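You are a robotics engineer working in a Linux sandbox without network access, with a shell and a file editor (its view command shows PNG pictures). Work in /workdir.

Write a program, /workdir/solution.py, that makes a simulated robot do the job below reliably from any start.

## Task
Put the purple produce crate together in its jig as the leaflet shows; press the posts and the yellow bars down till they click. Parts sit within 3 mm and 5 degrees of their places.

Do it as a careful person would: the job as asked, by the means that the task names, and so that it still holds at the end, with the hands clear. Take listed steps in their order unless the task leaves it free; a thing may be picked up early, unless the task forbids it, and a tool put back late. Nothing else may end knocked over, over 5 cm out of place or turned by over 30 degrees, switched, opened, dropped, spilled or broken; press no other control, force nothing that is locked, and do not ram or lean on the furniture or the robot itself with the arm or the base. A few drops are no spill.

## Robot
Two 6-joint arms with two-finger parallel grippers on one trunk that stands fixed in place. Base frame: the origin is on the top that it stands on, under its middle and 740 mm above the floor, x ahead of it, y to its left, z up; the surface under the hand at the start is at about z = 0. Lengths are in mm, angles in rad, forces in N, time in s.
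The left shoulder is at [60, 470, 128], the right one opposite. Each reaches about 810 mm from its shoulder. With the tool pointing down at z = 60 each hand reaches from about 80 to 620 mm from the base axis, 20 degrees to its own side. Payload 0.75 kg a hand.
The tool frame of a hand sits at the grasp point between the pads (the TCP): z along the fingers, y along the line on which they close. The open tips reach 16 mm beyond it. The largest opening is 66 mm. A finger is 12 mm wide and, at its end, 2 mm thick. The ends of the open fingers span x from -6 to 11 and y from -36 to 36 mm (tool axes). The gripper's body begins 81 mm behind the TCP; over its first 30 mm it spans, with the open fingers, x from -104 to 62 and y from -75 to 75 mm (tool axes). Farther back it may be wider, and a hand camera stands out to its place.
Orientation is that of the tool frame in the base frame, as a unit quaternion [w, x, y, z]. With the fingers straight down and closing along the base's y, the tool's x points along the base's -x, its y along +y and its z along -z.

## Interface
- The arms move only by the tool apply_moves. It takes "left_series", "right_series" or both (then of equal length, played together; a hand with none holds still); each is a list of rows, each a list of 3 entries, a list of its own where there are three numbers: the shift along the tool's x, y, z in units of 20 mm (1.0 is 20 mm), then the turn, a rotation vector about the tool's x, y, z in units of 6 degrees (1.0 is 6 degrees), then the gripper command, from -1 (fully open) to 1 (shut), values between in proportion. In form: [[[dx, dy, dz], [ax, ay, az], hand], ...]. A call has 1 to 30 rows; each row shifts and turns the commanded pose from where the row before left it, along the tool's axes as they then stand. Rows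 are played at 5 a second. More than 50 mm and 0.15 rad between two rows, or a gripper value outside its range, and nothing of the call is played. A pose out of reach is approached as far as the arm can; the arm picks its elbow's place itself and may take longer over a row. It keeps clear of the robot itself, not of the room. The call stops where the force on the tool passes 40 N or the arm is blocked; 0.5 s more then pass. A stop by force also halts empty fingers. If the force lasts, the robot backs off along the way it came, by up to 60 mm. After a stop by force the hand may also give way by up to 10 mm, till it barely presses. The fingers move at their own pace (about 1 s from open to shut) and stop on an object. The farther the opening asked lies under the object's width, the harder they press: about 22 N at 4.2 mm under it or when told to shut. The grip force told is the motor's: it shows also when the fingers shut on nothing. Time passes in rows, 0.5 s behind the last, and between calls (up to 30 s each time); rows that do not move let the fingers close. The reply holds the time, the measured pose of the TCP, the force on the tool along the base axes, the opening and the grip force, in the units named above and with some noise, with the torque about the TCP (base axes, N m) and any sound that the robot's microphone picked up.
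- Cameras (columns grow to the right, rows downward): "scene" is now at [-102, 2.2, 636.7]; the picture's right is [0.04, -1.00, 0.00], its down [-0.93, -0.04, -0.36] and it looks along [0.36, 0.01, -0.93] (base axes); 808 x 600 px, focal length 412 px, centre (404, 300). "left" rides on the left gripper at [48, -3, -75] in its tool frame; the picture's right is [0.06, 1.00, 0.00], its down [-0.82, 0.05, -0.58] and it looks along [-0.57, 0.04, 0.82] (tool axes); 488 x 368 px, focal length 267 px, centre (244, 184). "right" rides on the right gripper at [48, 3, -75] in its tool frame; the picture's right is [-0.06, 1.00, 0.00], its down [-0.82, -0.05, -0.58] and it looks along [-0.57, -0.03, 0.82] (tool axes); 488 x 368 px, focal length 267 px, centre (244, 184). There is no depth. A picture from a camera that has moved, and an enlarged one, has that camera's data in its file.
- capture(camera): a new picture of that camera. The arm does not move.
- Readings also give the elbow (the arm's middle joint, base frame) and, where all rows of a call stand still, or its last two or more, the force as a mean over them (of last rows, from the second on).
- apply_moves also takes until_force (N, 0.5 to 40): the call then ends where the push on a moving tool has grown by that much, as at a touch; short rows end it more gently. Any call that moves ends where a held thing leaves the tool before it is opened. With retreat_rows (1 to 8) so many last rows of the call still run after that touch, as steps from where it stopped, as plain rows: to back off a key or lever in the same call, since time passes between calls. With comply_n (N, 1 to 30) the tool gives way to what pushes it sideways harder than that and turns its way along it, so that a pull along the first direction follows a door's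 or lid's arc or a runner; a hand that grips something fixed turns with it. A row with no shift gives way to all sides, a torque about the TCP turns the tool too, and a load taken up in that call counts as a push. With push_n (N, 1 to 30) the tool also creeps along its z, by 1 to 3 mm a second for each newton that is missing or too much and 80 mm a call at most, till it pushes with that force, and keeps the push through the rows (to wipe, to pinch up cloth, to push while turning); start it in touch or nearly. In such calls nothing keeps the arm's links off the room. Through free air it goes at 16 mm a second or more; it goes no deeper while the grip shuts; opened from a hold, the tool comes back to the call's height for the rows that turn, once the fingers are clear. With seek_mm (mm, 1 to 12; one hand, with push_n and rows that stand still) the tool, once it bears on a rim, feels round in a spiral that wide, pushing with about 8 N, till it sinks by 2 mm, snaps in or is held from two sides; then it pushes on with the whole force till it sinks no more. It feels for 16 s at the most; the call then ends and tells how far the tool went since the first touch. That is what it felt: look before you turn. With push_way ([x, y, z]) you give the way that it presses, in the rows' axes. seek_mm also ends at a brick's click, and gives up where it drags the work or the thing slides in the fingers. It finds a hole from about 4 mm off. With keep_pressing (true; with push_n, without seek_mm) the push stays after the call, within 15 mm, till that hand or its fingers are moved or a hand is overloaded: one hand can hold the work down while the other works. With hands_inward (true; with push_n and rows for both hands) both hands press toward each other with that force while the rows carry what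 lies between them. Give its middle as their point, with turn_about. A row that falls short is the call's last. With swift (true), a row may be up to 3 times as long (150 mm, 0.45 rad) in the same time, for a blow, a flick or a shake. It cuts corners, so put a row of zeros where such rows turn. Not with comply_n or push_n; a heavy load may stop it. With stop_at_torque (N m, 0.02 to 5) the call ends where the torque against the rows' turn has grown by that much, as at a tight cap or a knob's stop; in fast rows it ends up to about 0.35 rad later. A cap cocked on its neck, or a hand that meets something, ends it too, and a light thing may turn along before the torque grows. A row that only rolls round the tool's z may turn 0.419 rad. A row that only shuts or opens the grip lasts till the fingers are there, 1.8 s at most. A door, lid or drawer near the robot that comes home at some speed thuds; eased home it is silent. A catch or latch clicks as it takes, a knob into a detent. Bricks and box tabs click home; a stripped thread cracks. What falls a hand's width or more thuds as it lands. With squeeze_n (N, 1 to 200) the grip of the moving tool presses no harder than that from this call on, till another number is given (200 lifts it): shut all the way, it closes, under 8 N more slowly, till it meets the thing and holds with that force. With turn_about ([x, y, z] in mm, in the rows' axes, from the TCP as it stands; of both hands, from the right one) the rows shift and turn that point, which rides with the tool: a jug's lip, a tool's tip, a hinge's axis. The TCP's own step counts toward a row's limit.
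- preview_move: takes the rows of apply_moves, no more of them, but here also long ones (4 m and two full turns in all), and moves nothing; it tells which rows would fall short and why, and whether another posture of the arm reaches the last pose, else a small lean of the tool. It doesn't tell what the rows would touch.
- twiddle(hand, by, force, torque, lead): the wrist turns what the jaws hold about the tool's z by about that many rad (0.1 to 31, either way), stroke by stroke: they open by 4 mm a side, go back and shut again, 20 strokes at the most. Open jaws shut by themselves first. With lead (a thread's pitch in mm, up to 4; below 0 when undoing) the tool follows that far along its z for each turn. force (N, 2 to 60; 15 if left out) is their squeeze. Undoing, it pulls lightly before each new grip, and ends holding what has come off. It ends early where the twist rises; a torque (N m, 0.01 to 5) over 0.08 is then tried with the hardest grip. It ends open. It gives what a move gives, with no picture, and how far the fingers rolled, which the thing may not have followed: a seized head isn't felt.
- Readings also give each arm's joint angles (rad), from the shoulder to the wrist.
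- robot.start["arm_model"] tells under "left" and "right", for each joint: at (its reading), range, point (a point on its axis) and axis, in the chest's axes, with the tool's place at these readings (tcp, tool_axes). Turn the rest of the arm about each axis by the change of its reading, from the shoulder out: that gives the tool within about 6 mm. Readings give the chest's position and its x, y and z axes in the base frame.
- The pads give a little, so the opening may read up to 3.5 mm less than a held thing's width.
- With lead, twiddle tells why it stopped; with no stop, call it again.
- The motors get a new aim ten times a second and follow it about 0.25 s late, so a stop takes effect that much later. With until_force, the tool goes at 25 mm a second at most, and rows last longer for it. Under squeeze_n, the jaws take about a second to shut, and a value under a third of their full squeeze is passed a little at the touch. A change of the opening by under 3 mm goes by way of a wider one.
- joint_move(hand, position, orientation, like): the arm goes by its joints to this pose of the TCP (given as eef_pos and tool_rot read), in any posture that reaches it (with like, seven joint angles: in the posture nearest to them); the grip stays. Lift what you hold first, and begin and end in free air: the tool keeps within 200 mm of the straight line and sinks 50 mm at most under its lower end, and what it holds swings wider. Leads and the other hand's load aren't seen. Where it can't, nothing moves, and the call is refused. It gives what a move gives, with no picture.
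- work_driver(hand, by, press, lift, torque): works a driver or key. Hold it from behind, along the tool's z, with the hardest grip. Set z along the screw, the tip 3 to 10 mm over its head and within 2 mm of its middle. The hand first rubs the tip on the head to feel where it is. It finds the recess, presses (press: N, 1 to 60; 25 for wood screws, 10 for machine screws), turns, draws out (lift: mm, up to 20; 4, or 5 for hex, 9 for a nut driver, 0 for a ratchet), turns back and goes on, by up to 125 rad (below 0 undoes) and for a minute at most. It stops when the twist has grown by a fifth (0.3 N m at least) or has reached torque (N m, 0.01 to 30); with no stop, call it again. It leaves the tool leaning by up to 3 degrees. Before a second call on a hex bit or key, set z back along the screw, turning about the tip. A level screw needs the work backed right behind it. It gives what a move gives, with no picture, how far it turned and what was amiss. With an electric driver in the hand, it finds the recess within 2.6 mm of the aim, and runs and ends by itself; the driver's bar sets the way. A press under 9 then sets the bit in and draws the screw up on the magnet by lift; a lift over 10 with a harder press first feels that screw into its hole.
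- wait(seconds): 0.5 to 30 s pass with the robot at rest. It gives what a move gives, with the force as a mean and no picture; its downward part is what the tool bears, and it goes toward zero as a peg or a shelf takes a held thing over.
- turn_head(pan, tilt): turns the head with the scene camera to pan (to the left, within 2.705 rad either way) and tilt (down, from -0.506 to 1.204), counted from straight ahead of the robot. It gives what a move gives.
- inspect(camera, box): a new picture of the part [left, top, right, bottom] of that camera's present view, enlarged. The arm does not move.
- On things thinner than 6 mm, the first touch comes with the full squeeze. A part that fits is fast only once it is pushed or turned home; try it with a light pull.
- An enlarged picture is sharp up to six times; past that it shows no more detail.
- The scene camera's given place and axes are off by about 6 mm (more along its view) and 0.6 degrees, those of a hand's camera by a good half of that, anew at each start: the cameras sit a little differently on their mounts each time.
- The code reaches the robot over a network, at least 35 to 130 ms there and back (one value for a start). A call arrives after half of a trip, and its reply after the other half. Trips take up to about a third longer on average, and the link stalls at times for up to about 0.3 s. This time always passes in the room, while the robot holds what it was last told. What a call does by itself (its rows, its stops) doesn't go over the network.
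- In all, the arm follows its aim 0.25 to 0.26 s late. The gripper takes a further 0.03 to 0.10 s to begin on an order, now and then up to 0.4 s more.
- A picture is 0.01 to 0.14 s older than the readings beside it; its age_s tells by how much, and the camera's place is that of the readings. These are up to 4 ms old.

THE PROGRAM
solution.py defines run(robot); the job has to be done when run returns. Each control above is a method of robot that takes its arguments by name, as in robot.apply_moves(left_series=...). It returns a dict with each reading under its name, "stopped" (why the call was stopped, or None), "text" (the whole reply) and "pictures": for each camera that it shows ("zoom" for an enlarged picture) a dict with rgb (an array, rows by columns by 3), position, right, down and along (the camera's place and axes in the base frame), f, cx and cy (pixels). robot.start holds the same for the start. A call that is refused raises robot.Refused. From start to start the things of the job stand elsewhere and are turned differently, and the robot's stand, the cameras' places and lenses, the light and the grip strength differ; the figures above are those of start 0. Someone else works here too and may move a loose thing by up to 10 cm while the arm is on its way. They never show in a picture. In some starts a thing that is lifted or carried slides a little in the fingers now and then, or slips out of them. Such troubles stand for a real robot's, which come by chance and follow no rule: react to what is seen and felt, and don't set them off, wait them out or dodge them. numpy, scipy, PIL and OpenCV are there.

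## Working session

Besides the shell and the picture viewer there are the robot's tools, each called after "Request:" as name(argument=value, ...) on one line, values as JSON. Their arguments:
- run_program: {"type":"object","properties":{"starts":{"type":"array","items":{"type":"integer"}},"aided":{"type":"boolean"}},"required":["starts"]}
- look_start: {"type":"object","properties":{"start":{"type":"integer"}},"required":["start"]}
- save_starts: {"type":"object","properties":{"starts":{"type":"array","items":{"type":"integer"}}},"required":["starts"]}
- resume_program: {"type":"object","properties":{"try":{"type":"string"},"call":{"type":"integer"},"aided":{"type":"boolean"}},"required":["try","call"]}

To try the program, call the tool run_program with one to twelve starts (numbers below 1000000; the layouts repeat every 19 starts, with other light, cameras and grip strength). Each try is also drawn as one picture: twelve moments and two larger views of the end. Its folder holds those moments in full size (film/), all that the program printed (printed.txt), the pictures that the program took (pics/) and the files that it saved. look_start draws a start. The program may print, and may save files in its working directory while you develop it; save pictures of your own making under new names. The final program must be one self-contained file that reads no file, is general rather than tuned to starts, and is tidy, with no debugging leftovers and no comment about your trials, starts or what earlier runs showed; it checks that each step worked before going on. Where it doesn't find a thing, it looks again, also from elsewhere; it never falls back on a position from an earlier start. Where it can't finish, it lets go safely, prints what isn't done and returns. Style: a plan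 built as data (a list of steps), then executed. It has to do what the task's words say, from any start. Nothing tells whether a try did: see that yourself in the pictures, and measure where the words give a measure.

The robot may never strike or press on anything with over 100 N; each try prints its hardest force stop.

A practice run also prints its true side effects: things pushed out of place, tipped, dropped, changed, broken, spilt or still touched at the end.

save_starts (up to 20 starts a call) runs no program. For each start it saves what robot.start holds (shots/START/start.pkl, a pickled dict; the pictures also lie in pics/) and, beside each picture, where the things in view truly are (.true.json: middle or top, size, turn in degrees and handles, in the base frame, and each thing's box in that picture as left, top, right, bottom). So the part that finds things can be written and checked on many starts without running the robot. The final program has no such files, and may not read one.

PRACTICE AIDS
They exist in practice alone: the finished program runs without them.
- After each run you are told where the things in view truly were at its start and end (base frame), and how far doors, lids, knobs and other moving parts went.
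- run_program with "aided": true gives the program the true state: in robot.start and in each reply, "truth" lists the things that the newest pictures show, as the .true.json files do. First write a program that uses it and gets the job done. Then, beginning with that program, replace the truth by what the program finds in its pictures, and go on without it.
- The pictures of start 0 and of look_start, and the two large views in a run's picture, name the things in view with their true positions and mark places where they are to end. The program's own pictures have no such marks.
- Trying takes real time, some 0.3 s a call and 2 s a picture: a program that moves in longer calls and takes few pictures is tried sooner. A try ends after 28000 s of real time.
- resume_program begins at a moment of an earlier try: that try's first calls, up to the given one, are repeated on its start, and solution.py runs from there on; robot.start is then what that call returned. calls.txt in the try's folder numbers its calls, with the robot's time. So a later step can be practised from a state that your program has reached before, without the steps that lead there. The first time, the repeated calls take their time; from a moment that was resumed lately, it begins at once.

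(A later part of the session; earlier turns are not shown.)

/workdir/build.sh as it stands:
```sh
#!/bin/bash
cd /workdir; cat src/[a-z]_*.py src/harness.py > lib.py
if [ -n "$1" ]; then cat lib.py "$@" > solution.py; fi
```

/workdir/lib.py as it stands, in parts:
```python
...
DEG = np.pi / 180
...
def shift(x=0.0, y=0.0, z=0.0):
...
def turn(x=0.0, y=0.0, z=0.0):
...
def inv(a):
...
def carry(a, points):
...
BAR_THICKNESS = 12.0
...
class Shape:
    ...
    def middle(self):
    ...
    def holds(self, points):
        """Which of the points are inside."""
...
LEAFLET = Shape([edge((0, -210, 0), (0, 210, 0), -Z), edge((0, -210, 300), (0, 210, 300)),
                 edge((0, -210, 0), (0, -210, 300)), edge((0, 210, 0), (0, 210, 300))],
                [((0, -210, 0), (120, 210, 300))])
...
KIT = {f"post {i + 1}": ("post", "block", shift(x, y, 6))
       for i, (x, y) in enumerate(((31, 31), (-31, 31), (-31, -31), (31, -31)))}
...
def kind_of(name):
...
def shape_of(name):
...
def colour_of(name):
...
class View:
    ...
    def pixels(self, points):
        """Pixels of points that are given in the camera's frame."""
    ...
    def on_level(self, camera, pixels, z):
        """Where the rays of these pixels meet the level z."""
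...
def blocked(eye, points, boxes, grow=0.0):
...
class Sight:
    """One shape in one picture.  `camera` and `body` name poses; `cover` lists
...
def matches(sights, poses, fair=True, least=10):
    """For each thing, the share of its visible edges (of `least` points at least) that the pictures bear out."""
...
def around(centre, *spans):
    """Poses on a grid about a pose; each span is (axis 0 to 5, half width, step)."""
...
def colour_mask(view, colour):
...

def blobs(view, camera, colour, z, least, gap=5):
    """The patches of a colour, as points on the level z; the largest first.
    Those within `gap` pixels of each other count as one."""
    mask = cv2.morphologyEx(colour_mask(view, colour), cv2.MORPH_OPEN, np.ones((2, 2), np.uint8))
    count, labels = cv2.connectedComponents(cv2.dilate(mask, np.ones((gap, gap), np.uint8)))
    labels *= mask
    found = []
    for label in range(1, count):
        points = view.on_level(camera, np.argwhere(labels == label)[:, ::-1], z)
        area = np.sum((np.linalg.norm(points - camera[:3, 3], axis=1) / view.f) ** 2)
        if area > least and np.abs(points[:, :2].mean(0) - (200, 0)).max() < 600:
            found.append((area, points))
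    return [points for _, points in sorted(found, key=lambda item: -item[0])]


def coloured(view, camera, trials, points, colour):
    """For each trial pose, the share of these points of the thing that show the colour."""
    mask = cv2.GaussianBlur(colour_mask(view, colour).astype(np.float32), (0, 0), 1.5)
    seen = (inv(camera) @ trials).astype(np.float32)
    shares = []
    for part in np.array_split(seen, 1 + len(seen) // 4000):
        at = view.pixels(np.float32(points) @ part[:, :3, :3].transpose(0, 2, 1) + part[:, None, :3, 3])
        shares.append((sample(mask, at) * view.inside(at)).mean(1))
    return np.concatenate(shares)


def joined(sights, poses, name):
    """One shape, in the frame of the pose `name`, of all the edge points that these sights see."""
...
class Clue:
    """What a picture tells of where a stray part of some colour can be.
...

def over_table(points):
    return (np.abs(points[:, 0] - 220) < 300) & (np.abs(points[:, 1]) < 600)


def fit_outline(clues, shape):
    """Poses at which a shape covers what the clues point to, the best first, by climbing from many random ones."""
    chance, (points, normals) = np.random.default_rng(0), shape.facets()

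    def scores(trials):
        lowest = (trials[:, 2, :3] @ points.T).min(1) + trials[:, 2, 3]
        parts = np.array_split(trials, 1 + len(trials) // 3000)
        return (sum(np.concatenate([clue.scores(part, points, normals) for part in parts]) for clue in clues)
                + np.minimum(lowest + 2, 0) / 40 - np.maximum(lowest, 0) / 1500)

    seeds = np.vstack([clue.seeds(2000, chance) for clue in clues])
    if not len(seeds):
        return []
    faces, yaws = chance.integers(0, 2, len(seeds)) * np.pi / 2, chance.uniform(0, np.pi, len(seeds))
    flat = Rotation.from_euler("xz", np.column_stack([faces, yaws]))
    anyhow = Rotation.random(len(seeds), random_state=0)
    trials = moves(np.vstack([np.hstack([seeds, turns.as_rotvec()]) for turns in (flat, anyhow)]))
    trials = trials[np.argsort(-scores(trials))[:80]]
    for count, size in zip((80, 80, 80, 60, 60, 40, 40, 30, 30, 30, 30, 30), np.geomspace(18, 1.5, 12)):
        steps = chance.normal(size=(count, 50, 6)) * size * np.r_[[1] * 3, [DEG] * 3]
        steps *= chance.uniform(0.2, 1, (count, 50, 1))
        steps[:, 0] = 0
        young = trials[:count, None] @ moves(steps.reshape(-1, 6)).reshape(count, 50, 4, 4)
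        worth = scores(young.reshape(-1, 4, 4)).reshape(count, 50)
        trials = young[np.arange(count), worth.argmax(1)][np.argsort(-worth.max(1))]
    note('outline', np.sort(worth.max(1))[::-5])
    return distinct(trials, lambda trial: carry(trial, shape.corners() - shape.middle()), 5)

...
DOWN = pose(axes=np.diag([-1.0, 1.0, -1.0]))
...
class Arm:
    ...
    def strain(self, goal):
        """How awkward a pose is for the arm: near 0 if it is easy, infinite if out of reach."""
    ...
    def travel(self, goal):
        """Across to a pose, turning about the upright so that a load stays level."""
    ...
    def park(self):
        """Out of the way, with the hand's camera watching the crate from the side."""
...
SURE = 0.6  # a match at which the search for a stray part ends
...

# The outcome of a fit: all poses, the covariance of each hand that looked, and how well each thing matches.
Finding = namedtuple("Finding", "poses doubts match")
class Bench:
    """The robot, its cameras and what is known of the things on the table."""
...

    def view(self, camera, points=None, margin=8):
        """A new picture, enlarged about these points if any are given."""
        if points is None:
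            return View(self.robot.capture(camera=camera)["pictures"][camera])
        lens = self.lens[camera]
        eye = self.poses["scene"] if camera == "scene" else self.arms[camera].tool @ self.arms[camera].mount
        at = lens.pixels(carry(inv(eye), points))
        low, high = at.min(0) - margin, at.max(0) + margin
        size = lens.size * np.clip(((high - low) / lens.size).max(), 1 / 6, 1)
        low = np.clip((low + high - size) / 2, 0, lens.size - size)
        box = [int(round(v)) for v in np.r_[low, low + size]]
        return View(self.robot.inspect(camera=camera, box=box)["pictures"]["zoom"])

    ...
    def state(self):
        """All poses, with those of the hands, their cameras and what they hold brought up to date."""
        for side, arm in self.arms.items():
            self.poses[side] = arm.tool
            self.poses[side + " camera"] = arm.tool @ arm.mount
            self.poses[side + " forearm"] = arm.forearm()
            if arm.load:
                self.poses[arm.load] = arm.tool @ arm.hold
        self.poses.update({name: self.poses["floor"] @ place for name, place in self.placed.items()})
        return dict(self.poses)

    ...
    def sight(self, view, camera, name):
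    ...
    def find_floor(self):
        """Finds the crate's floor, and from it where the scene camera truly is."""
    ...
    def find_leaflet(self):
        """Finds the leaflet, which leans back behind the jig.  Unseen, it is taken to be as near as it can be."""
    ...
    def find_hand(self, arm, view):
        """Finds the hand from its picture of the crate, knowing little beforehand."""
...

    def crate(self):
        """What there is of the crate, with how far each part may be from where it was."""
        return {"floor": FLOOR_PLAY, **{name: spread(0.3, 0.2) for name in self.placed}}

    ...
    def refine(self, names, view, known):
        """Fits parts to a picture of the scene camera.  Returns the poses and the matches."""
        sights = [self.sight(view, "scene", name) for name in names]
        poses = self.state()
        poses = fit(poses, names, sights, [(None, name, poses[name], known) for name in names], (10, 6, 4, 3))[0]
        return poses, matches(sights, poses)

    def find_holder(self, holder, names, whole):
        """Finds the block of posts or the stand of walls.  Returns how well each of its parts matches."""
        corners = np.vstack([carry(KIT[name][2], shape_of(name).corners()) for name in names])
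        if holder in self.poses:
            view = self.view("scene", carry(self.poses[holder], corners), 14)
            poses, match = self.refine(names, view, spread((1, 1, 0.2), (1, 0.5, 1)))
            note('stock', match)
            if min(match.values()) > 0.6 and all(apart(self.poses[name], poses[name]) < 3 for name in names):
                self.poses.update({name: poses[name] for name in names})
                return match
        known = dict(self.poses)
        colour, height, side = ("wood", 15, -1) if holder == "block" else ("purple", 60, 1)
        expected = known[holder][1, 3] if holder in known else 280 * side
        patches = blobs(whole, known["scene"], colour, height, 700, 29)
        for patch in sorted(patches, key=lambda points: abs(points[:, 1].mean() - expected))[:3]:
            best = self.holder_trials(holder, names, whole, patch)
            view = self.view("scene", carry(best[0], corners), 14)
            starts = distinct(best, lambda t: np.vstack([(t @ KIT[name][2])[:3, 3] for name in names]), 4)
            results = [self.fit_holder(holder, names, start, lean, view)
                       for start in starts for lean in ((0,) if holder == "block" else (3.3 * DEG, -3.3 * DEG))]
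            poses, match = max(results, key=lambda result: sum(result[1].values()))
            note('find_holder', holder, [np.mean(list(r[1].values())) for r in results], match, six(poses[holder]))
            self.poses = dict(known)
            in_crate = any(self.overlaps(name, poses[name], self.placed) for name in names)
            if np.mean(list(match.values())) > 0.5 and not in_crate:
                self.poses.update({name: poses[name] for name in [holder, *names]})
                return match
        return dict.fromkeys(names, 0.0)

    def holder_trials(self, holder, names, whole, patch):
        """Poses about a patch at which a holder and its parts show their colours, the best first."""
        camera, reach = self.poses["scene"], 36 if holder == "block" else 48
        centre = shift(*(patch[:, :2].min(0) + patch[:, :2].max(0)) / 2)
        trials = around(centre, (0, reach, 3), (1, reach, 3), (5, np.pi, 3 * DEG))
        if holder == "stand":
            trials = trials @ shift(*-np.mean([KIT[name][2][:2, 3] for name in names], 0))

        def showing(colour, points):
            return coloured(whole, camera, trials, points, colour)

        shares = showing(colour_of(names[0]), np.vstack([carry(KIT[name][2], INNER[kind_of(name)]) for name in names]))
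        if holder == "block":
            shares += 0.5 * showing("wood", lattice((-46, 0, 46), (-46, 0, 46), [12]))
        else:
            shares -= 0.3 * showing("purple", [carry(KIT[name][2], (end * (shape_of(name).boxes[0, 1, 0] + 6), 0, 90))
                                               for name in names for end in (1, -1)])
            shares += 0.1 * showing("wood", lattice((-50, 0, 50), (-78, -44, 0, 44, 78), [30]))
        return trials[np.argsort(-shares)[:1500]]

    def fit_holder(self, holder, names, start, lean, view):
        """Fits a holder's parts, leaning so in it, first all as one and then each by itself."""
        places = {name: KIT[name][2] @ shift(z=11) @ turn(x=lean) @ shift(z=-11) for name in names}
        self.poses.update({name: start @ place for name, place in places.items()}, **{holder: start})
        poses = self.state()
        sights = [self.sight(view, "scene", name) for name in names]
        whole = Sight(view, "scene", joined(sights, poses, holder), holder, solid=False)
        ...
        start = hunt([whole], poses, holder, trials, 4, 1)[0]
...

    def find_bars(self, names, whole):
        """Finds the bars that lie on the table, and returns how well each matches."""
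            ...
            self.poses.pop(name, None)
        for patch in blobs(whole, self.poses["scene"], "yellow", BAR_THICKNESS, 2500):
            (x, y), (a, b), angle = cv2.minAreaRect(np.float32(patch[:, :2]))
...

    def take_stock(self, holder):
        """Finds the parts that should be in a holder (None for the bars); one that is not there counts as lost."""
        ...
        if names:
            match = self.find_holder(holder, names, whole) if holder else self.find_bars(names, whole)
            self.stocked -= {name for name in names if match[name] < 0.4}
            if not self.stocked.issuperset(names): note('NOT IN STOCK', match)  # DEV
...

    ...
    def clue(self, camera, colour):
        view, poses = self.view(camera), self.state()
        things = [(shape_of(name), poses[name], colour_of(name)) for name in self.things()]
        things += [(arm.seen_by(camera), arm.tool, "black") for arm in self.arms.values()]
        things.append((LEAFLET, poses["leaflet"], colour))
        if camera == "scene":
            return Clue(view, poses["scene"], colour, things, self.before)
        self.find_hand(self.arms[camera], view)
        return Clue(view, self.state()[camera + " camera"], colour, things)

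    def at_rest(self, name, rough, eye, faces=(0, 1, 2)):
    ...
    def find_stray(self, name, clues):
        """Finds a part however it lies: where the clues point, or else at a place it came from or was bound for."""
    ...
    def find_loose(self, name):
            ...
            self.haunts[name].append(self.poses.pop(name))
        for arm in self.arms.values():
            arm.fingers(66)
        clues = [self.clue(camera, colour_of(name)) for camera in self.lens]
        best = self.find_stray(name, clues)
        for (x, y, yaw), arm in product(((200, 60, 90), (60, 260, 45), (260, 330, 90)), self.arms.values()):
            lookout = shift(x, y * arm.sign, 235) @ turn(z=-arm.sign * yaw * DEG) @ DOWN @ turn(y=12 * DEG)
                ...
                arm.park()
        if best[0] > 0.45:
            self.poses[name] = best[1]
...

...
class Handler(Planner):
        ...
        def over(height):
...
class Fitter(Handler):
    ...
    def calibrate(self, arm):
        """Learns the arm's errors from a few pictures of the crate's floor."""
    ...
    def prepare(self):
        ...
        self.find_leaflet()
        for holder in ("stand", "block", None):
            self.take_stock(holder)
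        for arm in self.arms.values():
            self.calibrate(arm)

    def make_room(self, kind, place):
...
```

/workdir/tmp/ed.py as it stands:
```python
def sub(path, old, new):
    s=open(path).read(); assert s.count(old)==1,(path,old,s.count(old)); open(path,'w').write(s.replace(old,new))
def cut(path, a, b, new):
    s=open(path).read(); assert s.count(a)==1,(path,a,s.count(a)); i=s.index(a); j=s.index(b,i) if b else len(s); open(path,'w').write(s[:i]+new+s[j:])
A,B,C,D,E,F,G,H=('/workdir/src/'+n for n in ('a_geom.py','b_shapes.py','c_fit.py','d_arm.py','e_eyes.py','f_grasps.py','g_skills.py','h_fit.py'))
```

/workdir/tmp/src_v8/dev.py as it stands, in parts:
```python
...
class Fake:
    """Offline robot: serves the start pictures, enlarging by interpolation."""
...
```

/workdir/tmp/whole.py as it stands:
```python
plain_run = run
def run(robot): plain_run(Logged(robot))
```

View /workdir/tmp/a.png

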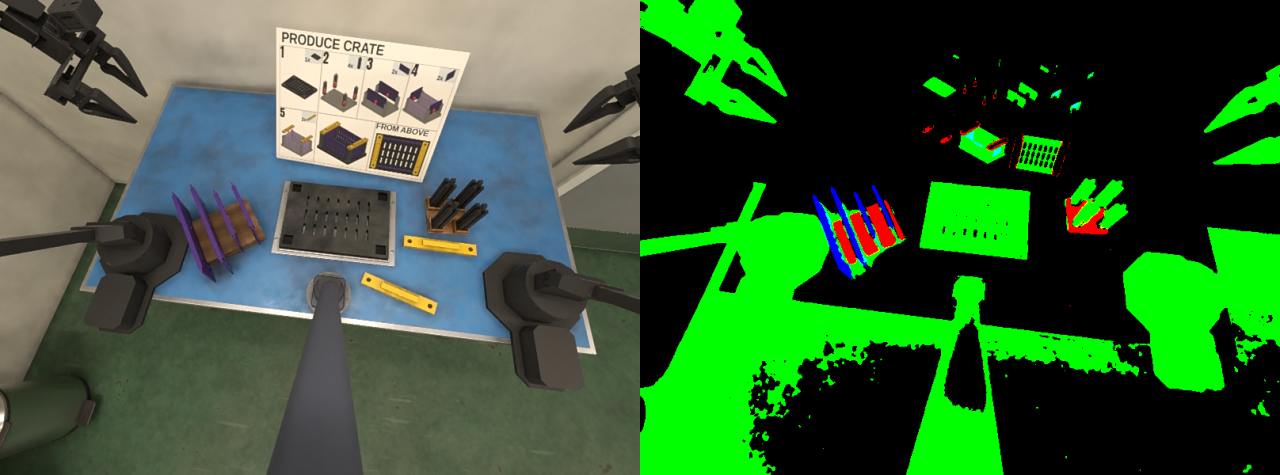

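```bash
cd /workdir && cat src/d_arm.py | sed -n 1,355p
```

```text
# ---------------------------------------------------------------- the arms

DOWN = pose(axes=np.diag([-1.0, 1.0, -1.0]))
JOINTS = [0, 1, 3, 4, 5, 6]
EMPTY = 0.5  # fingers that have shut to less than this hold nothing


class Chain:
    """The joints of one arm, as the robot describes them."""

    def __init__(self, model, chest):
        self.at = np.array(model["at"])[JOINTS]
        self.limits = np.array(model["range"])[JOINTS]
        self.points = carry(chest, np.array(model["point"])[JOINTS])
        axes = np.array(model["axis"])[JOINTS] @ chest[:3, :3].T
        self.axes = axes / np.linalg.norm(axes, axis=1, keepdims=True)
        self.tool = chest @ pose(model["tcp"], Rotation.from_matrix(np.array(model["tool_axes"]).T).as_matrix())

    def forward(self, angles):
        """The tool's pose, and each joint's point and axis."""
        moved, points, axes = np.eye(4), [], []
        for point, axis, change in zip(self.points, self.axes, angles - self.at):
            points.append(moved[:3, :3] @ point + moved[:3, 3])
            axes.append(moved[:3, :3] @ axis)
            spin = rot(axis * change)
            moved = moved @ pose(point - spin @ point, spin)
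        return moved @ self.tool, np.array(points), np.array(axes)

    def jacobian(self, angles):
        """The tool's pose, and its shift and turn (own axes) for each joint."""
        tool, points, axes = self.forward(angles)
        return tool, np.vstack([(np.cross(axes, tool[:3, 3] - points) @ tool[:3, :3]).T, (axes @ tool[:3, :3]).T])

    def weights(self, angles):
        """The arm's weight about each joint, roughly, in N m."""
        tool, points, axes = self.forward(angles)
        masses = (((points[1] + points[2]) / 2, 0.8, 1), ((points[2] + points[4]) / 2, 0.9, 2),
                  (carry(tool, (-10, 0, -120)), 1.0, 5))
        return np.array([sum(kg * np.cross(Z, at - points[j]) @ axes[j] for at, kg, last in masses if last >= j) / 100
                         for j in range(6)])

    def solve(self, goal, angles):
        """Joint angles for a pose of the tool, near the given ones, or None."""
        angles = np.array(angles, float)
        for _ in range(40):
            tool, jacobian = self.jacobian(angles)
            miss = offset(tool, goal)
            if np.linalg.norm(miss * [1, 1, 1, 200, 200, 200]) < 0.01:
                return angles
            step = np.linalg.lstsq(jacobian, miss, rcond=None)[0]
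            angles += step * min(1.0, 0.4 / np.abs(step).max())
        return None


class Trouble(Exception):
    """A step that did not work out."""


class Arm:
    """One arm.  Poses are true poses of the tool, as far as the pictures have
    shown them; `command` alone is in the robot's own terms."""

    SLACK = np.array([0.012, 0.026, 0.028, 0.006, 0.016, 0.016])  # spans the joints' friction, rad

    def __init__(self, robot, side, both):
        self.robot, self.side, self.sign, self.both = robot, side, 1 if side == "left" else -1, both
        start = robot.start
        self.chain = Chain(start["arm_model"][side], pose(start["chest position"], np.array(start["chest axes"]).T))
        self.heard = ""
        self.note(start)
        self.command, self.adrift, self.grip = self.read, True, -1.0
        self.mount = inv(self.read @ shift(x=2.7)) @ View(start["pictures"][side]).told
        self.load, self.hold = None, np.eye(4)  # the part in the fingers and its pose there
        self.setbacks = 0  # how often something has gone wrong with this hold
        # Errors of the joints' zeros, of the tool's place on the wrist and of the shoulder's place.
        self.errors = np.eye(18)[6] * 2.7
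        self.doubt = np.diag(np.r_[np.array([1.5, 1.5, 1.5, 3, 3, 3]) * DEG, 2, 2, 3, [0.4 * DEG] * 3,
                                   5, 5, 1, 0.1 * DEG, 0.1 * DEG, 0.6 * DEG] ** 2)
        self.local = np.eye(4)
        self.trim = np.zeros((2, 6))  # what this arm's joints add to the usual lag, falling and rising

    # -- what the readings and the pictures say

    def note(self, reply):
        w, x, y, z = reply[self.side + "_tool_rot"]
        self.read = pose(reply[self.side + "_eef_pos"], Rotation.from_quat([x, y, z, w]).as_matrix())
        joints = np.array(reply[self.side + "_joint angles"])[JOINTS]
        solved = self.chain.solve(self.read, joints)
        self.angles = joints if solved is None or np.abs(solved - joints).max() > 0.05 else solved
        self.opening = reply[self.side + "_opening"]
        self.force = np.array(reply[self.side + "_wrist_force"])
        self.reply = reply

    def model(self, angles, errors):
        return nudge(nudge(np.eye(4), errors[12:]) @ self.chain.forward(angles + errors[:6])[0], errors[6:12])

    def pose_at(self, angles):
        return self.model(angles, self.errors) @ self.local

    @property
    def other(self):
        return next(arm for arm in self.both.values() if arm is not self)

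    @property
    def tool(self):
        return self.pose_at(self.angles)

    def forearm(self):
        points = self.chain.forward(self.angles)[1]
        along = (points[4] - points[2]) / np.linalg.norm(points[4] - points[2])
        across = np.cross(Z, along) / np.linalg.norm(np.cross(Z, along))
        return pose(points[2], np.column_stack([across, np.cross(along, across), along]))

    def seen_by(self, camera):
        """What a camera can see of the hand."""
        return fingers_shape(self.opening) if camera == self.side else hand_shape(self.opening)

    def lowest(self, tool):
        """How low the hand or its load reaches with the tool at this pose."""
        points = [hand_skin(40)] + ([carry(self.hold, shape_of(self.load).corners())] if self.load else [])
        return carry(tool, np.vstack(points))[:, 2].min()

    def clear(self, tool, height):
        """The pose raised, if need be, till nothing reaches below this height."""
        return shift(z=max(height - self.lowest(tool), 0)) @ tool

    def slopes(self):
        here = self.model(self.angles, self.errors)
        nearby = [self.model(self.angles, self.errors + 1e-5 * change) for change in np.eye(18)]
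        return np.column_stack([offset(here, there) / 1e-5 for there in nearby])

    def uncertainty(self):
        slopes = self.slopes()
        return slopes @ self.doubt @ slopes.T + np.linalg.inv(spread(1.5, 0.5))

    def learn(self, tool, covariance):
        """Takes in where a picture shows the tool to be now."""
        slopes = self.slopes()
        gain = self.doubt @ slopes.T @ np.linalg.inv(self.uncertainty() + covariance)
        self.errors = self.errors + gain @ offset(self.model(self.angles, self.errors), tool)
        self.doubt = self.doubt - gain @ slopes @ self.doubt
        self.local = inv(self.model(self.angles, self.errors)) @ tool

    def angles_for(self, goal, near=None):
        """Motor angles that put the tool at the goal, or None."""
        wrist, shoulder = (nudge(np.eye(4), errors) for errors in (self.errors[6:12], self.errors[12:]))
        bare = inv(shoulder) @ goal @ inv(self.local) @ inv(wrist)
        angles = self.chain.solve(bare, self.guess(bare) if near is None else near + self.errors[:6])
        if angles is None:
            return None
        angles = angles - self.errors[:6]
        if near is None:
            angles[5] = wrap(angles[5])
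        low, high = self.chain.limits.T
        return angles if np.all((angles > low + 0.08) & (angles < high - 0.08)) else None

    def guess(self, goal):
        """A rough posture with the elbow up and the forearm not turned over."""
        wrist = carry(goal, (0, 0, -200)) - self.chain.points[1]
        angles = np.array([np.arctan2(wrist[1], wrist[0]) * np.sign(self.chain.axes[0, 2]), 0.0, 1.7, 0.0, 1.45, 0.0])
        roll = offset(self.chain.forward(angles)[0], goal)[5]
        angles[5] = roll * np.sign(self.chain.axes[5] @ self.chain.tool[:3, 2])
        return angles

    def strain(self, goal):
        """How awkward a pose is for the arm: near 0 if it is easy, infinite if out of reach."""
        angles = self.angles_for(goal)
        if angles is None or angles[4] < 0.2:
            return np.inf
        points = self.chain.forward(angles)[1]
        reach = np.linalg.norm(points[4] - points[1])
        pole = pole_distance(np.linspace(points[2], points[4], 6)).min()
        excess = [(150 - pole) / 8, (reach - 530) / 35, (230 - reach) / 30, (0.7 - angles[4]) / 0.25,
                  (angles[4] - 1.9) / 0.15, (abs(angles[5]) - 2.4) / 0.3, abs(angles[5]) / 8, abs(angles[3]) / 1.2]
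        return float(np.sum(np.maximum(excess, 0) ** 2))

    # -- moving

    def lag(self, angles, way):
        """How far each joint's command must lie beyond its aim, for sag and friction, coming this way (-1 to 1)."""
        weight = self.chain.weights(angles)
        sag = -weight * (0, 2.3, 2.4, 13, 12, 0)
        friction = (5.5, 3.7, 2.5, 2, 2.5, 5.5) + 1.05 * np.abs(weight)
        return (sag + way * friction) / 1000 + (self.trim[0] * (1 - way) + self.trim[1] * (1 + way)) / 2

    def adapt(self, target, way, share):
        """Takes a share of what the joints missed their target by into their lag."""
        miss = np.clip(target - self.angles, -0.012, 0.012)
        self.trim[(way > 0).astype(int), np.arange(6)] += share * np.abs(way) * miss
        self.trim = np.clip(self.trim, -0.015, 0.015)

    def take_reply(self, reply):
        """Any stop makes the robot take both hands' measured poses as the commanded ones."""
        self.heard += str(reply.get("heard") or "") + " "
        if reply.get("heard") or reply.get("stopped"): note('   said', said(reply))  # DEV
        for arm in self.both.values():
            arm.note(reply)
            if reply["stopped"]:
                arm.command, arm.adrift = arm.read, True
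        return reply["stopped"]

    @property
    def latched(self):
        """Whether the part in the fingers was heard to snap in, and not to pop out again."""
        return self.load is not None and self.heard.rfind("snap") > self.heard.rfind("pop")

    def play(self, commands, **options):
        """Sends commanded poses, a row each.  Returns why it stopped, or None."""
        for first in range(0, len(commands), 30):
            rows = []
            for command in commands[first:first + 30]:
                step = offset(self.command, command)
                rows.append([(step[:3] / 20).tolist(), (step[3:] / (6 * DEG)).tolist(), float(self.grip)])
                self.command = command
            stopped = self.take_reply(self.robot.apply_moves(**{self.side + "_series": rows}, **options))
            if self.load and self.opening < EMPTY:
                raise Trouble(f"{self.load} slipped out of the {self.side} hand")
            if stopped:
                return stopped
        return None

    def anchor(self):
        """Rows are relative; this tells the robot outright what the commanded pose is."""
        lag = self.commanded() - self.angles
        least, most = self.lag(self.angles, -1) - 0.012, self.lag(self.angles, 1) + 0.012
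        if self.adrift or np.any(lag < least) or np.any(lag > most):
            note('   anchor', self.side, self.adrift, 1000 * lag)
            command = self.read
            try:
                self.take_reply(self.robot.joint_move(hand=self.side, position=self.reply[self.side + "_eef_pos"],
                                                      orientation=self.reply[self.side + "_tool_rot"],
                                                      like=self.reply[self.side + "_joint angles"]))
            except self.robot.Refused:
                note('REFUSED anchor')
                return
            self.command, self.adrift = command, False

    def commanded(self):
        angles = self.chain.solve(self.command, self.angles)
        return self.angles if angles is None else angles

    def line(self, start, end, pace):
        """Commands between two postures; the tool goes straight and turns as the joints do."""
        a, b = self.chain.forward(start)[0], self.chain.forward(end)[0]
        count = int(max(np.linalg.norm(b[:3, 3] - a[:3, 3]) / pace, np.abs(end - start).max() / 0.1)) + 1
        while True:
            commands = [a]
            for share in np.arange(1, count + 1) / count:
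                turned = self.chain.forward(start + share * (end - start))[0]
                commands.append(pose(a[:3, 3] + share * (b[:3, 3] - a[:3, 3]), turned[:3, :3]))
            if max(np.linalg.norm(offset(p, q)[3:]) for p, q in zip(commands, commands[1:])) < 0.14:
                return commands[1:]
            count += 1 + count // 4

    def go(self, *goals, pace=30.0, high=False):
        """Through free air to these poses, one after the other; if `high`, rather above them than below."""
        commands, angles = [], self.commanded()
        for goal in goals:
            end = self.angles_for(goal)
            if end is None:
                raise Trouble(f"the {self.side} arm cannot reach {np.round(goal[:3, 3])}")
            end += self.lag(end, np.array([0, -1, -1, 0, 0, 0]) if high else np.clip((end - angles) / 0.03, -1, 1))
            commands += self.line(angles, end, pace)
            before = angles  # DEV
            angles = end
        stopped = self.play(commands)
        if not stopped: laglog(self, 2 * np.sign(angles - before) * (np.abs(angles - before) > 0.06), angles); note('   go', (self.tool - goals[-1])[:3, 3])  # DEV
        if stopped:
            raise Trouble(stopped)
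        if apart(goals[-1], self.tool) > 30:
            self.adrift = True
            self.anchor()
            raise Trouble(f"the {self.side} arm falls short of {np.round(goals[-1][:3, 3])}")

    def travel(self, goal):
        """Across to a pose, turning about the upright so that a load stays level."""
        self.anchor()
        start, end = self.tool, self.angles_for(goal)
        way = []
        if end is not None:
            swing = (end - self.angles)[[0, 5]] @ np.sign(self.chain.axes[[0, 5], 2])
            yaw = swing + wrap(yaw_of(goal @ inv(start)) - swing)
            rest = rotvec(inv(turn(z=yaw) @ start) @ goal)
            for share in (0.25, 0.5, 0.75):
                axes = (turn(z=yaw * share) @ start @ turn(*rest * share))[:3, :3]
                way.append(self.clear(pose(start[:3, 3] + share * (goal[:3, 3] - start[:3, 3]), axes), CLEAR + 14))
        self.go(*[p for p in way if self.strain(p) < 10], goal, high=True)

    def glide(self, goal, pace=4.0, free=True, strict=True, **options):
        """Straight to a pose nearby, first taking up the friction of the joints that reverse."""
        start, end = self.angles, self.angles_for(goal, self.angles)
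        if end is None:
            raise Trouble(f"the {self.side} arm cannot reach {np.round(goal[:3, 3])}")
        way = np.sign(end - start) * (np.abs(end - start) > 0.004)
        first, last = (at + np.where(way, self.lag(at, way), self.commanded() - start) for at in (start, end))
        stopped = self.play([self.chain.forward(first)[0]] + self.line(first, last, pace), **options)
        miss = offset(goal, self.tool); note('   glide', miss[:3], miss[3:] / DEG, way.astype(int), 1000 * (last - self.angles), self.force)  # DEV
        if free and not stopped: laglog(self, way, last)  # DEV
        if stopped and strict:
            raise Trouble(stopped)
        if free and not stopped:
            self.adapt(end, way, 0.25)

    def settle(self, goal, within=0.5, rounds=5, point=(0, 0, 0)):
        """Brings the tool closely to a pose nearby.  Every joint comes in from
        the side from which it would go on downward, so that friction acts alike each time."""
        target = self.angles_for(goal, self.angles)
        lower = self.angles_for(shift(z=-10) @ goal, self.angles)
        if target is None or lower is None:
            raise Trouble(f"the {self.side} arm cannot reach {np.round(goal[:3, 3])}")
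        way = np.where(lower >= target - 0.002, 1, -1)
        lead = way * self.SLACK
        for count in range(rounds):
            if self.latched:
                raise Trouble(f"the {self.side} hand's load is fast")
            aim = target + self.lag(target, way)
            back = self.line(self.commanded(), aim - 1.2 * lead, 15.0)
            forth = [self.chain.forward(aim - share * lead)[0] for share in (1.2, 0.6, 0.25, 0.08, 0, 0)]
            stopped = self.play(back + forth)
            miss = offset(goal @ shift(*point), self.tool @ shift(*point))
            laglog(self, way, aim); note('   settle', miss[:3], miss[3:] / DEG, way, 1000 * (aim - self.angles), self.force)  # DEV
            if stopped or np.linalg.norm(miss[:3]) > 9:
                raise Trouble(f"something is in the {self.side} hand's way")
            self.adapt(target, way, (0.55, 0.45, 0.4)[min(count, 2)])
            if np.linalg.norm(miss[:3] * (1, 1, 0.4)) < within and np.linalg.norm(miss[3:]) < within * DEG:
                break

    def relax(self):
        """Takes a push off: the command goes back to where the arm is."""
        self.play(self.line(self.commanded(), self.angles + self.lag(self.angles, 0), 4.0))

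    def rise(self, height):
        """Straight up, till the readings show the hand and its load above this height."""
        for _ in range(4):
            lack = height - self.lowest(self.tool)
            if lack < 3:
                return
            self.play([shift(z=z) @ self.command for z in np.linspace(0, lack + 3, int(lack / 15) + 3)[1:]])
        raise Trouble(f"the {self.side} hand does not come up")

    def open_to(self, opening):
        """Sets the opening that the fingers take during the next move."""
        self.grip = max(1 - opening / 33, -1.0)

    def fingers(self, opening):
        self.open_to(opening)
        self.play([self.command])

    def park(self):
        """Out of the way, with the hand's camera watching the crate from the side."""
        goal = shift(265, 400 * self.sign, 270) @ turn(z=-self.sign * np.pi / 2) @ DOWN @ turn(y=-30 * DEG)
        if apart(goal, self.tool, 200) > 25:
            self.travel(goal)
```

Request:
save_starts(starts=[1000,1001,1002,1003,1004,1005,1006,1007,1008,1009,1010,1011,1012,1013,1014,1015,1016,1017,1018,200])

```text
shots/1000: start.pkl, pics/000_scene.true.json, pics/000_right.true.json, pics/000_left.true.json
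shots/1001: start.pkl, pics/000_scene.true.json, pics/000_right.true.json, pics/000_left.true.json
shots/1002: start.pkl, pics/000_scene.true.json, pics/000_right.true.json, pics/000_left.true.json
shots/1003: start.pkl, pics/000_scene.true.json, pics/000_right.true.json, pics/000_left.true.json
shots/1004: start.pkl, pics/000_scene.true.json, pics/000_right.true.json, pics/000_left.true.json
shots/1005: start.pkl, pics/000_scene.true.json, pics/000_right.true.json, pics/000_left.true.json
shots/1006: start.pkl, pics/000_scene.true.json, pics/000_right.true.json, pics/000_left.true.json
shots/1007: start.pkl, pics/000_scene.true.json, pics/000_right.true.json, pics/000_left.true.json
shots/1008: start.pkl, pics/000_scene.true.json, pics/000_right.true.json, pics/000_left.true.json
shots/1009: start.pkl, pics/000_scene.true.json, pics/000_right.true.json, pics/000_left.true.json
shots/1010: start.pkl, pics/000_scene.true.json, pics/000_right.true.json, pics/000_left.true.json
shots/1011: start.pkl, pics/000_scene.true.json, pics/000_right.true.json, pics/000_left.true.json
shots/1012: start.pkl, pics/000_scene.true.json, pics/000_right.true.json, pics/000_left.true.json
shots/1013: start.pkl, pics/000_scene.true.json, pics/000_right.true.json, pics/000_left.true.json
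shots/1014: start.pkl, pics/000_scene.true.json, pics/000_right.true.json, pics/000_left.true.json
shots/1015: start.pkl, pics/000_scene.true.json, pics/000_right.true.json, pics/000_left.true.json
shots/1016: start.pkl, pics/000_scene.true.json, pics/000_right.true.json, pics/000_left.true.json
shots/1017: start.pkl, pics/000_scene.true.json, pics/000_right.true.json, pics/000_left.true.json
shots/1018: start.pkl, pics/000_scene.true.json, pics/000_right.true.json, pics/000_left.true.json
shots/200: start.pkl, pics/000_scene.true.json, pics/000_right.true.json, pics/000_left.true.json
```

```bash
cd /workdir && cat > tmp/e90.py <<'EOF'
import sys; sys.path.insert(0,'/workdir/tmp')
from ed import *
cut(C,'def blobs(view, camera','def coloured(','''def over_table(points):
    return (np.abs(points[:, 0] - 220) < 300) & (np.abs(points[:, 1]) < 600)


def blobs(view, camera, leaflet, colour, z, least, gap=5):
    """The patches of a colour on the table, as points on the level z; the largest first.  Those within
    `gap` pixels of each other count as one.  What is printed on the leaflet is left out."""
    mask = cv2.morphologyEx(colour_mask(view, colour), cv2.MORPH_OPEN, np.ones((2, 2), np.uint8))
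    rows, columns = np.nonzero(mask)
    points = view.on_level(camera, np.column_stack([columns, rows]), z)
    printed = blocked(carry(inv(leaflet), camera[:3, 3]), carry(inv(leaflet), points), LEAFLET.boxes)
    mask[rows, columns] = over_table(points) & ~printed
    count, labels = cv2.connectedComponents(cv2.dilate(mask, np.ones((gap, gap), np.uint8)))
    labels = (labels * mask)[rows, columns]
    areas = np.bincount(labels, (np.linalg.norm(points - camera[:3, 3], axis=1) / view.f) ** 2, count)
    return [points[labels == label] for label in np.argsort(-areas) if label and areas[label] > least]


''')
s=open(C).read()
old='''def over_table(points):
    return (np.abs(points[:, 0] - 220) < 300) & (np.abs(points[:, 1]) < 600)


def fit_outline'''
assert s.count(old)==1
open(C,'w').write(s.replace(old,'def fit_outline'))

sub(E,'''# The outcome of a fit''','''# Where a hand goes to look down on the table: x, y and the turn of its view toward the middle.
LOOKOUTS = ((200, 60, 90), (60, 260, 45), (260, 330, 90))

# The outcome of a fit''')
sub(E,'''    def view(self, camera, points=None, margin=8):''','''    def eye(self, camera):
        return self.poses["scene"] if camera == "scene" else self.arms[camera].tool @ self.arms[camera].mount

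    def view(self, camera, points=None, margin=8):''')
sub(E,'''        eye = self.poses["scene"] if camera == "scene" else self.arms[camera].tool @ self.arms[camera].mount
        at = lens.pixels(carry(inv(eye), points))
''','''        at = lens.pixels(carry(inv(self.eye(camera)), points))
''')
sub(E,'''            self.poses[side + " camera"] = arm.tool @ arm.mount
''','''            self.poses[side + " camera"] = self.eye(side)
''')
sub(E,'''    def crate(self):
''','''    def survey(self, camera):
        """A new whole picture; that of a hand also tells where the hand is."""
        view = self.view(camera)
        if camera in self.arms:
            self.find_hand(self.arms[camera], view)
        return view

    def lookouts(self, found):
        """Takes the hands in turn to their lookouts, naming the camera that is there, till `found()` holds."""
        for (x, y, yaw), arm in product(LOOKOUTS, self.arms.values()):
            lookout = shift(x, y * arm.sign, 235) @ turn(z=-arm.sign * yaw * DEG) @ DOWN @ turn(y=12 * DEG)
            if not found() and arm.strain(lookout) < 20:
                arm.travel(lookout)
                yield arm.side
                arm.park()

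    def crate(self):
''')
sub(E,'''    def find_holder(self, holder, names, whole):
        """Finds the block of posts or the stand of walls.  Returns how well each of its parts matches."""
        corners = np.vstack([carry(KIT[name][2], shape_of(name).corners()) for name in names])
        if holder in self.poses:
''','''    def find_holder(self, holder, names, camera, whole):
        """Finds the block of posts or the stand of walls.  Returns how well each of its parts matches."""
        corners = np.vstack([carry(KIT[name][2], shape_of(name).corners()) for name in names])
        if holder in self.poses and camera == "scene":
''')
sub(E,'''        patches = blobs(whole, known["scene"], colour, height, 700, 29)
''','''        patches = blobs(whole, self.eye(camera), known["leaflet"], colour, height, 700, 29)
''')
sub(E,'''            best = self.holder_trials(holder, names, whole, patch)
            view = self.view("scene", carry(best[0], corners), 14)
''','''            best = self.holder_trials(holder, names, self.eye(camera), whole, patch)
            view = self.view(camera, carry(best[0], corners), 14)
''')
sub(E,'''self.fit_holder(holder, names, start, lean, view)
''','''self.fit_holder(holder, names, start, lean, camera, view)
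''')
sub(E,'''    def holder_trials(self, holder, names, whole, patch):
        """Poses about a patch at which a holder and its parts show their colours, the best first."""
        camera, reach = self.poses["scene"], 36 if holder == "block" else 48
        centre = shift(*(patch[:, :2].min(0) + patch[:, :2].max(0)) / 2)
        trials = around(centre, (0, reach, 3), (1, reach, 3), (5, np.pi, 3 * DEG))
''','''    @staticmethod
    def holder_trials(holder, names, eye, whole, patch):
        """Poses about a patch at which a holder and its parts show their colours, the best
        first.  A patch too large for the holder takes in something else, and is searched all over."""
        (reach, size), low, high = (36, 150) if holder == "block" else (48, 330), patch.min(0), patch.max(0)
        along, across, _ = reach + np.clip((high - low - size) / 2, 0, 80)
        trials = around(shift(*(low + high)[:2] / 2), (0, along, 3), (1, across, 3), (5, np.pi, 3 * DEG))
''')
sub(E,'''            return coloured(whole, camera, trials, points, colour)''','''            return coloured(whole, eye, trials, points, colour)''')
sub(E,'''    def fit_holder(self, holder, names, start, lean, view):''','''    def fit_holder(self, holder, names, start, lean, camera, view):''')
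sub(E,'''        sights = [self.sight(view, "scene", name) for name in names]
        whole = Sight(view, "scene", joined(sights, poses, holder), holder, solid=False)
''','''        sights = [self.sight(view, camera, name) for name in names]
        whole = Sight(view, sights[0].camera, joined(sights, poses, holder), holder, solid=False)
''')
sub(E,'''blobs(whole, self.poses["scene"], "yellow", BAR_THICKNESS, 2500)''','''blobs(whole, self.poses["scene"], self.poses["leaflet"], "yellow", BAR_THICKNESS, 2500)''')
sub(E,'''            match = self.find_holder(holder, names, whole) if holder else self.find_bars(names, whole)
''','''            match = self.find_holder(holder, names, "scene", whole) if holder else self.find_bars(names, whole)
            for camera in self.lookouts(lambda: holder is None or any(match.values())):
                match = self.find_holder(holder, names, camera, self.survey(camera))
''')
sub(E,'''        view, poses = self.view(camera), self.state()
        things = [(shape_of(name)''','''        view, poses = self.survey(camera), self.state()
        things = [(shape_of(name)''')
sub(E,'''        if camera == "scene":
            return Clue(view, poses["scene"], colour, things, self.before)
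        self.find_hand(self.arms[camera], view)
        return Clue(view, self.state()[camera + " camera"], colour, things)
''','''        return Clue(view, self.eye(camera), colour, things, self.before if camera == "scene" else None)
''')
cut(E,'''        for (x, y, yaw), arm in product(((200, 60, 90)''','''        if best[0] > 0.45:''','''        for camera in self.lookouts(lambda: best[0] >= SURE):
            best = max(best, self.find_stray(name, [*clues, self.clue(camera, colour_of(name))]), key=by_first)
''')
sub(H,'''        for holder in ("stand", "block", None):
            self.take_stock(holder)
        for arm in self.arms.values():
            self.calibrate(arm)
''','''        for arm in self.arms.values():
            self.calibrate(arm)
        for holder in ("stand", "block", None):
            self.take_stock(holder)
''')
EOF
python3 tmp/e90.py && ./build.sh tmp/whole.py && cat > tmp/t11.py <<'EOF'
import sys,time; sys.path[:0]=['/workdir','/workdir/src']
import lib
from lib import *; from dev import *
if len(sys.argv)>3: lib.note=lambda *a:None
Bench.lookouts=lambda self,found:(print('LOOKOUT') if not found() else None) or []
for s in range(int(sys.argv[1]),int(sys.argv[2])):
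    r=Fake(s); b=Bench(r); t=time.time()
    ok=[b.find_floor(),b.find_leaflet(),b.take_stock('stand'),b.take_stock('block'),b.take_stock(None)]; ok=[ok[0],len(b.stocked)]
    f=[x for x in r.truth if x['name']=='crate floor'][0]; W=shift(*f['centre'][:2],24)@inv(b.poses['floor'])
    err=[]
    for n in KIT:
        if n in b.poses:
            c=carry(W@b.poses[n],(0,0,{'post':61,'bar':10}.get(kind_of(n),47)))
            err.append(min(np.linalg.norm(c-x['centre']) for x in r.truth if kind_of(n).split()[0] in x['name']))
    print(s,ok,len(err),round(max(err,default=99),1),round(time.time()-t),flush=True)
EOF
(python3 tmp/t11.py 200 201 q; python3 tmp/t11.py 1000 1009 q) > tmp/o1.txt 2>&1 & python3 tmp/t11.py 1009 1019 q > tmp/o2.txt 2>&1; wait; cat tmp/o1.txt tmp/o2.txt
```

```text
200 [True, 10] 10 1.9 7
1000 [True, 10] 10 1.2 7
1001 [True, 10] 10 1.8 7
1002 [True, 10] 10 1.9 7
1003 [True, 10] 10 2.2 9
1004 [True, 10] 10 1.2 7
1005 [True, 10] 10 2.0 7
1006 [True, 10] 10 1.3 6
1007 [True, 10] 10 1.5 8
1008 [True, 10] 10 1.9 7
1009 [True, 10] 10 2.4 8
1010 [True, 10] 10 1.9 8
1011 [True, 10] 10 1.3 8
1012 [True, 10] 10 5.5 7
1013 [True, 10] 10 1.7 7
1014 [True, 10] 10 1.6 6
1015 [True, 10] 10 1.5 7
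1016 [True, 10] 10 1.4 8
1017 [True, 10] 10 1.2 6
1018 [True, 10] 10 2.2 6
```

Request:
save_starts(starts=[1019,1020,1021,1022,1023,1024,1025,1026,1027,1028,1029,1030,1031,1032,1033,1034,1035,1036,1037,1038])

```text
shots/1019: start.pkl, pics/000_scene.true.json, pics/000_right.true.json, pics/000_left.true.json
shots/1020: start.pkl, pics/000_scene.true.json, pics/000_right.true.json, pics/000_left.true.json
shots/1021: start.pkl, pics/000_scene.true.json, pics/000_right.true.json, pics/000_left.true.json
shots/1022: start.pkl, pics/000_scene.true.json, pics/000_right.true.json, pics/000_left.true.json
shots/1023: start.pkl, pics/000_scene.true.json, pics/000_right.true.json, pics/000_left.true.json
shots/1024: start.pkl, pics/000_scene.true.json, pics/000_right.true.json, pics/000_left.true.json
shots/1025: start.pkl, pics/000_scene.true.json, pics/000_right.true.json, pics/000_left.true.json
shots/1026: start.pkl, pics/000_scene.true.json, pics/000_right.true.json, pics/000_left.true.json
shots/1027: start.pkl, pics/000_scene.true.json, pics/000_right.true.json, pics/000_left.true.json
shots/1028: start.pkl, pics/000_scene.true.json, pics/000_right.true.json, pics/000_left.true.json
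shots/1029: start.pkl, pics/000_scene.true.json, pics/000_right.true.json, pics/000_left.true.json
shots/1030: start.pkl, pics/000_scene.true.json, pics/000_right.true.json, pics/000_left.true.json
shots/1031: start.pkl, pics/000_scene.true.json, pics/000_right.true.json, pics/000_left.true.json
shots/1032: start.pkl, pics/000_scene.true.json, pics/000_right.true.json, pics/000_left.true.json
shots/1033: start.pkl, pics/000_scene.true.json, pics/000_right.true.json, pics/000_left.true.json
shots/1034: start.pkl, pics/000_scene.true.json, pics/000_right.true.json, pics/000_left.true.json
shots/1035: start.pkl, pics/000_scene.true.json, pics/000_right.true.json, pics/000_left.true.json
shots/1036: start.pkl, pics/000_scene.true.json, pics/000_right.true.json, pics/000_left.true.json
shots/1037: start.pkl, pics/000_scene.true.json, pics/000_right.true.json, pics/000_left.true.json
shots/1038: start.pkl, pics/000_scene.true.json, pics/000_right.true.json, pics/000_left.true.json
```

Request:
save_starts(starts=[1039,1040,1041,1042,1043,1044,1045,1046,1047,1048,1049,1050,1051,1052,1053,1054,1055,1056,1057,1058])

```text
shots/1039: start.pkl, pics/000_scene.true.json, pics/000_right.true.json, pics/000_left.true.json
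shots/1040: start.pkl, pics/000_scene.true.json, pics/000_right.true.json, pics/000_left.true.json
shots/1041: start.pkl, pics/000_scene.true.json, pics/000_right.true.json, pics/000_left.true.json
shots/1042: start.pkl, pics/000_scene.true.json, pics/000_right.true.json, pics/000_left.true.json
shots/1043: start.pkl, pics/000_scene.true.json, pics/000_right.true.json, pics/000_left.true.json
shots/1044: start.pkl, pics/000_scene.true.json, pics/000_right.true.json, pics/000_left.true.json
shots/1045: start.pkl, pics/000_scene.true.json, pics/000_right.true.json, pics/000_left.true.json
shots/1046: start.pkl, pics/000_scene.true.json, pics/000_right.true.json, pics/000_left.true.json
shots/1047: start.pkl, pics/000_scene.true.json, pics/000_right.true.json, pics/000_left.true.json
shots/1048: start.pkl, pics/000_scene.true.json, pics/000_right.true.json, pics/000_left.true.json
shots/1049: start.pkl, pics/000_scene.true.json, pics/000_right.true.json, pics/000_left.true.json
shots/1050: start.pkl, pics/000_scene.true.json, pics/000_right.true.json, pics/000_left.true.json
shots/1051: start.pkl, pics/000_scene.true.json, pics/000_right.true.json, pics/000_left.true.json
shots/1052: start.pkl, pics/000_scene.true.json, pics/000_right.true.json, pics/000_left.true.json
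shots/1053: start.pkl, pics/000_scene.true.json, pics/000_right.true.json, pics/000_left.true.json
shots/1054: start.pkl, pics/000_scene.true.json, pics/000_right.true.json, pics/000_left.true.json
shots/1055: start.pkl, pics/000_scene.true.json, pics/000_right.true.json, pics/000_left.true.json
shots/1056: start.pkl, pics/000_scene.true.json, pics/000_right.true.json, pics/000_left.true.json
shots/1057: start.pkl, pics/000_scene.true.json, pics/000_right.true.json, pics/000_left.true.json
shots/1058: start.pkl, pics/000_scene.true.json, pics/000_right.true.json, pics/000_left.true.json
```

Request:
save_starts(starts=[1059,1060,1061,1062,1063,1064,1065,1066,1067,1068,1069,1070,1071,1072,1073,1074,1075,1076,1077,1078])

```text
shots/1059: start.pkl, pics/000_scene.true.json, pics/000_right.true.json, pics/000_left.true.json
shots/1060: start.pkl, pics/000_scene.true.json, pics/000_right.true.json, pics/000_left.true.json
shots/1061: start.pkl, pics/000_scene.true.json, pics/000_right.true.json, pics/000_left.true.json
shots/1062: start.pkl, pics/000_scene.true.json, pics/000_right.true.json, pics/000_left.true.json
shots/1063: start.pkl, pics/000_scene.true.json, pics/000_right.true.json, pics/000_left.true.json
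shots/1064: start.pkl, pics/000_scene.true.json, pics/000_right.true.json, pics/000_left.true.json
shots/1065: start.pkl, pics/000_scene.true.json, pics/000_right.true.json, pics/000_left.true.json
shots/1066: start.pkl, pics/000_scene.true.json, pics/000_right.true.json, pics/000_left.true.json
shots/1067: start.pkl, pics/000_scene.true.json, pics/000_right.true.json, pics/000_left.true.json
shots/1068: start.pkl, pics/000_scene.true.json, pics/000_right.true.json, pics/000_left.true.json
shots/1069: start.pkl, pics/000_scene.true.json, pics/000_right.true.json, pics/000_left.true.json
shots/1070: start.pkl, pics/000_scene.true.json, pics/000_right.true.json, pics/000_left.true.json
shots/1071: start.pkl, pics/000_scene.true.json, pics/000_right.true.json, pics/000_left.true.json
shots/1072: start.pkl, pics/000_scene.true.json, pics/000_right.true.json, pics/000_left.true.json
shots/1073: start.pkl, pics/000_scene.true.json, pics/000_right.true.json, pics/000_left.true.json
shots/1074: start.pkl, pics/000_scene.true.json, pics/000_right.true.json, pics/000_left.true.json
shots/1075: start.pkl, pics/000_scene.true.json, pics/000_right.true.json, pics/000_left.true.json
shots/1076: start.pkl, pics/000_scene.true.json, pics/000_right.true.json, pics/000_left.true.json
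shots/1077: start.pkl, pics/000_scene.true.json, pics/000_right.true.json, pics/000_left.true.json
shots/1078: start.pkl, pics/000_scene.true.json, pics/000_right.true.json, pics/000_left.true.json
```

Request:
save_starts(starts=[1079,1080,1081,1082,1083,1084,1085,1086,1087,1088,1089,1090,1091,1092,1093,1094,1095,1096,1097,1098])

```text
shots/1079: start.pkl, pics/000_scene.true.json, pics/000_right.true.json, pics/000_left.true.json
shots/1080: start.pkl, pics/000_scene.true.json, pics/000_right.true.json, pics/000_left.true.json
shots/1081: start.pkl, pics/000_scene.true.json, pics/000_right.true.json, pics/000_left.true.json
shots/1082: start.pkl, pics/000_scene.true.json, pics/000_right.true.json, pics/000_left.true.json
shots/1083: start.pkl, pics/000_scene.true.json, pics/000_right.true.json, pics/000_left.true.json
shots/1084: start.pkl, pics/000_scene.true.json, pics/000_right.true.json, pics/000_left.true.json
shots/1085: start.pkl, pics/000_scene.true.json, pics/000_right.true.json, pics/000_left.true.json
shots/1086: start.pkl, pics/000_scene.true.json, pics/000_right.true.json, pics/000_left.true.json
shots/1087: start.pkl, pics/000_scene.true.json, pics/000_right.true.json, pics/000_left.true.json
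shots/1088: start.pkl, pics/000_scene.true.json, pics/000_right.true.json, pics/000_left.true.json
shots/1089: start.pkl, pics/000_scene.true.json, pics/000_right.true.json, pics/000_left.true.json
shots/1090: start.pkl, pics/000_scene.true.json, pics/000_right.true.json, pics/000_left.true.json
shots/1091: start.pkl, pics/000_scene.true.json, pics/000_right.true.json, pics/000_left.true.json
shots/1092: start.pkl, pics/000_scene.true.json, pics/000_right.true.json, pics/000_left.true.json
shots/1093: start.pkl, pics/000_scene.true.json, pics/000_right.true.json, pics/000_left.true.json
shots/1094: start.pkl, pics/000_scene.true.json, pics/000_right.true.json, pics/000_left.true.json
shots/1095: start.pkl, pics/000_scene.true.json, pics/000_right.true.json, pics/000_left.true.json
shots/1096: start.pkl, pics/000_scene.true.json, pics/000_right.true.json, pics/000_left.true.json
shots/1097: start.pkl, pics/000_scene.true.json, pics/000_right.true.json, pics/000_left.true.json
shots/1098: start.pkl, pics/000_scene.true.json, pics/000_right.true.json, pics/000_left.true.json
```

```bash
cd /workdir && (python3 tmp/t11.py 1019 1059 q > tmp/o1.txt 2>&1 & python3 tmp/t11.py 1059 1099 q > tmp/o2.txt 2>&1; wait); cat tmp/o1.txt tmp/o2.txt | awk '$3!="10]" || $4!=10 || $5>2.8'; cat tmp/o1.txt tmp/o2.txt | wc -l
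```

```text
1019 [True, 10] 10 3.5 7
1044 [True, 10] 10 4.5 6
1047 [True, 10] 10 2.9 8
1050 [True, 10] 10 3.1 8
1051 [True, 10] 10 8.2 8
1054 [True, 10] 10 5.9 7
1069 [True, 10] 10 2.9 7
1074 [True, 10] 10 8.2 7
1088 [True, 10] 10 4.3 7
1095 [True, 10] 10 3.2 7
80
```

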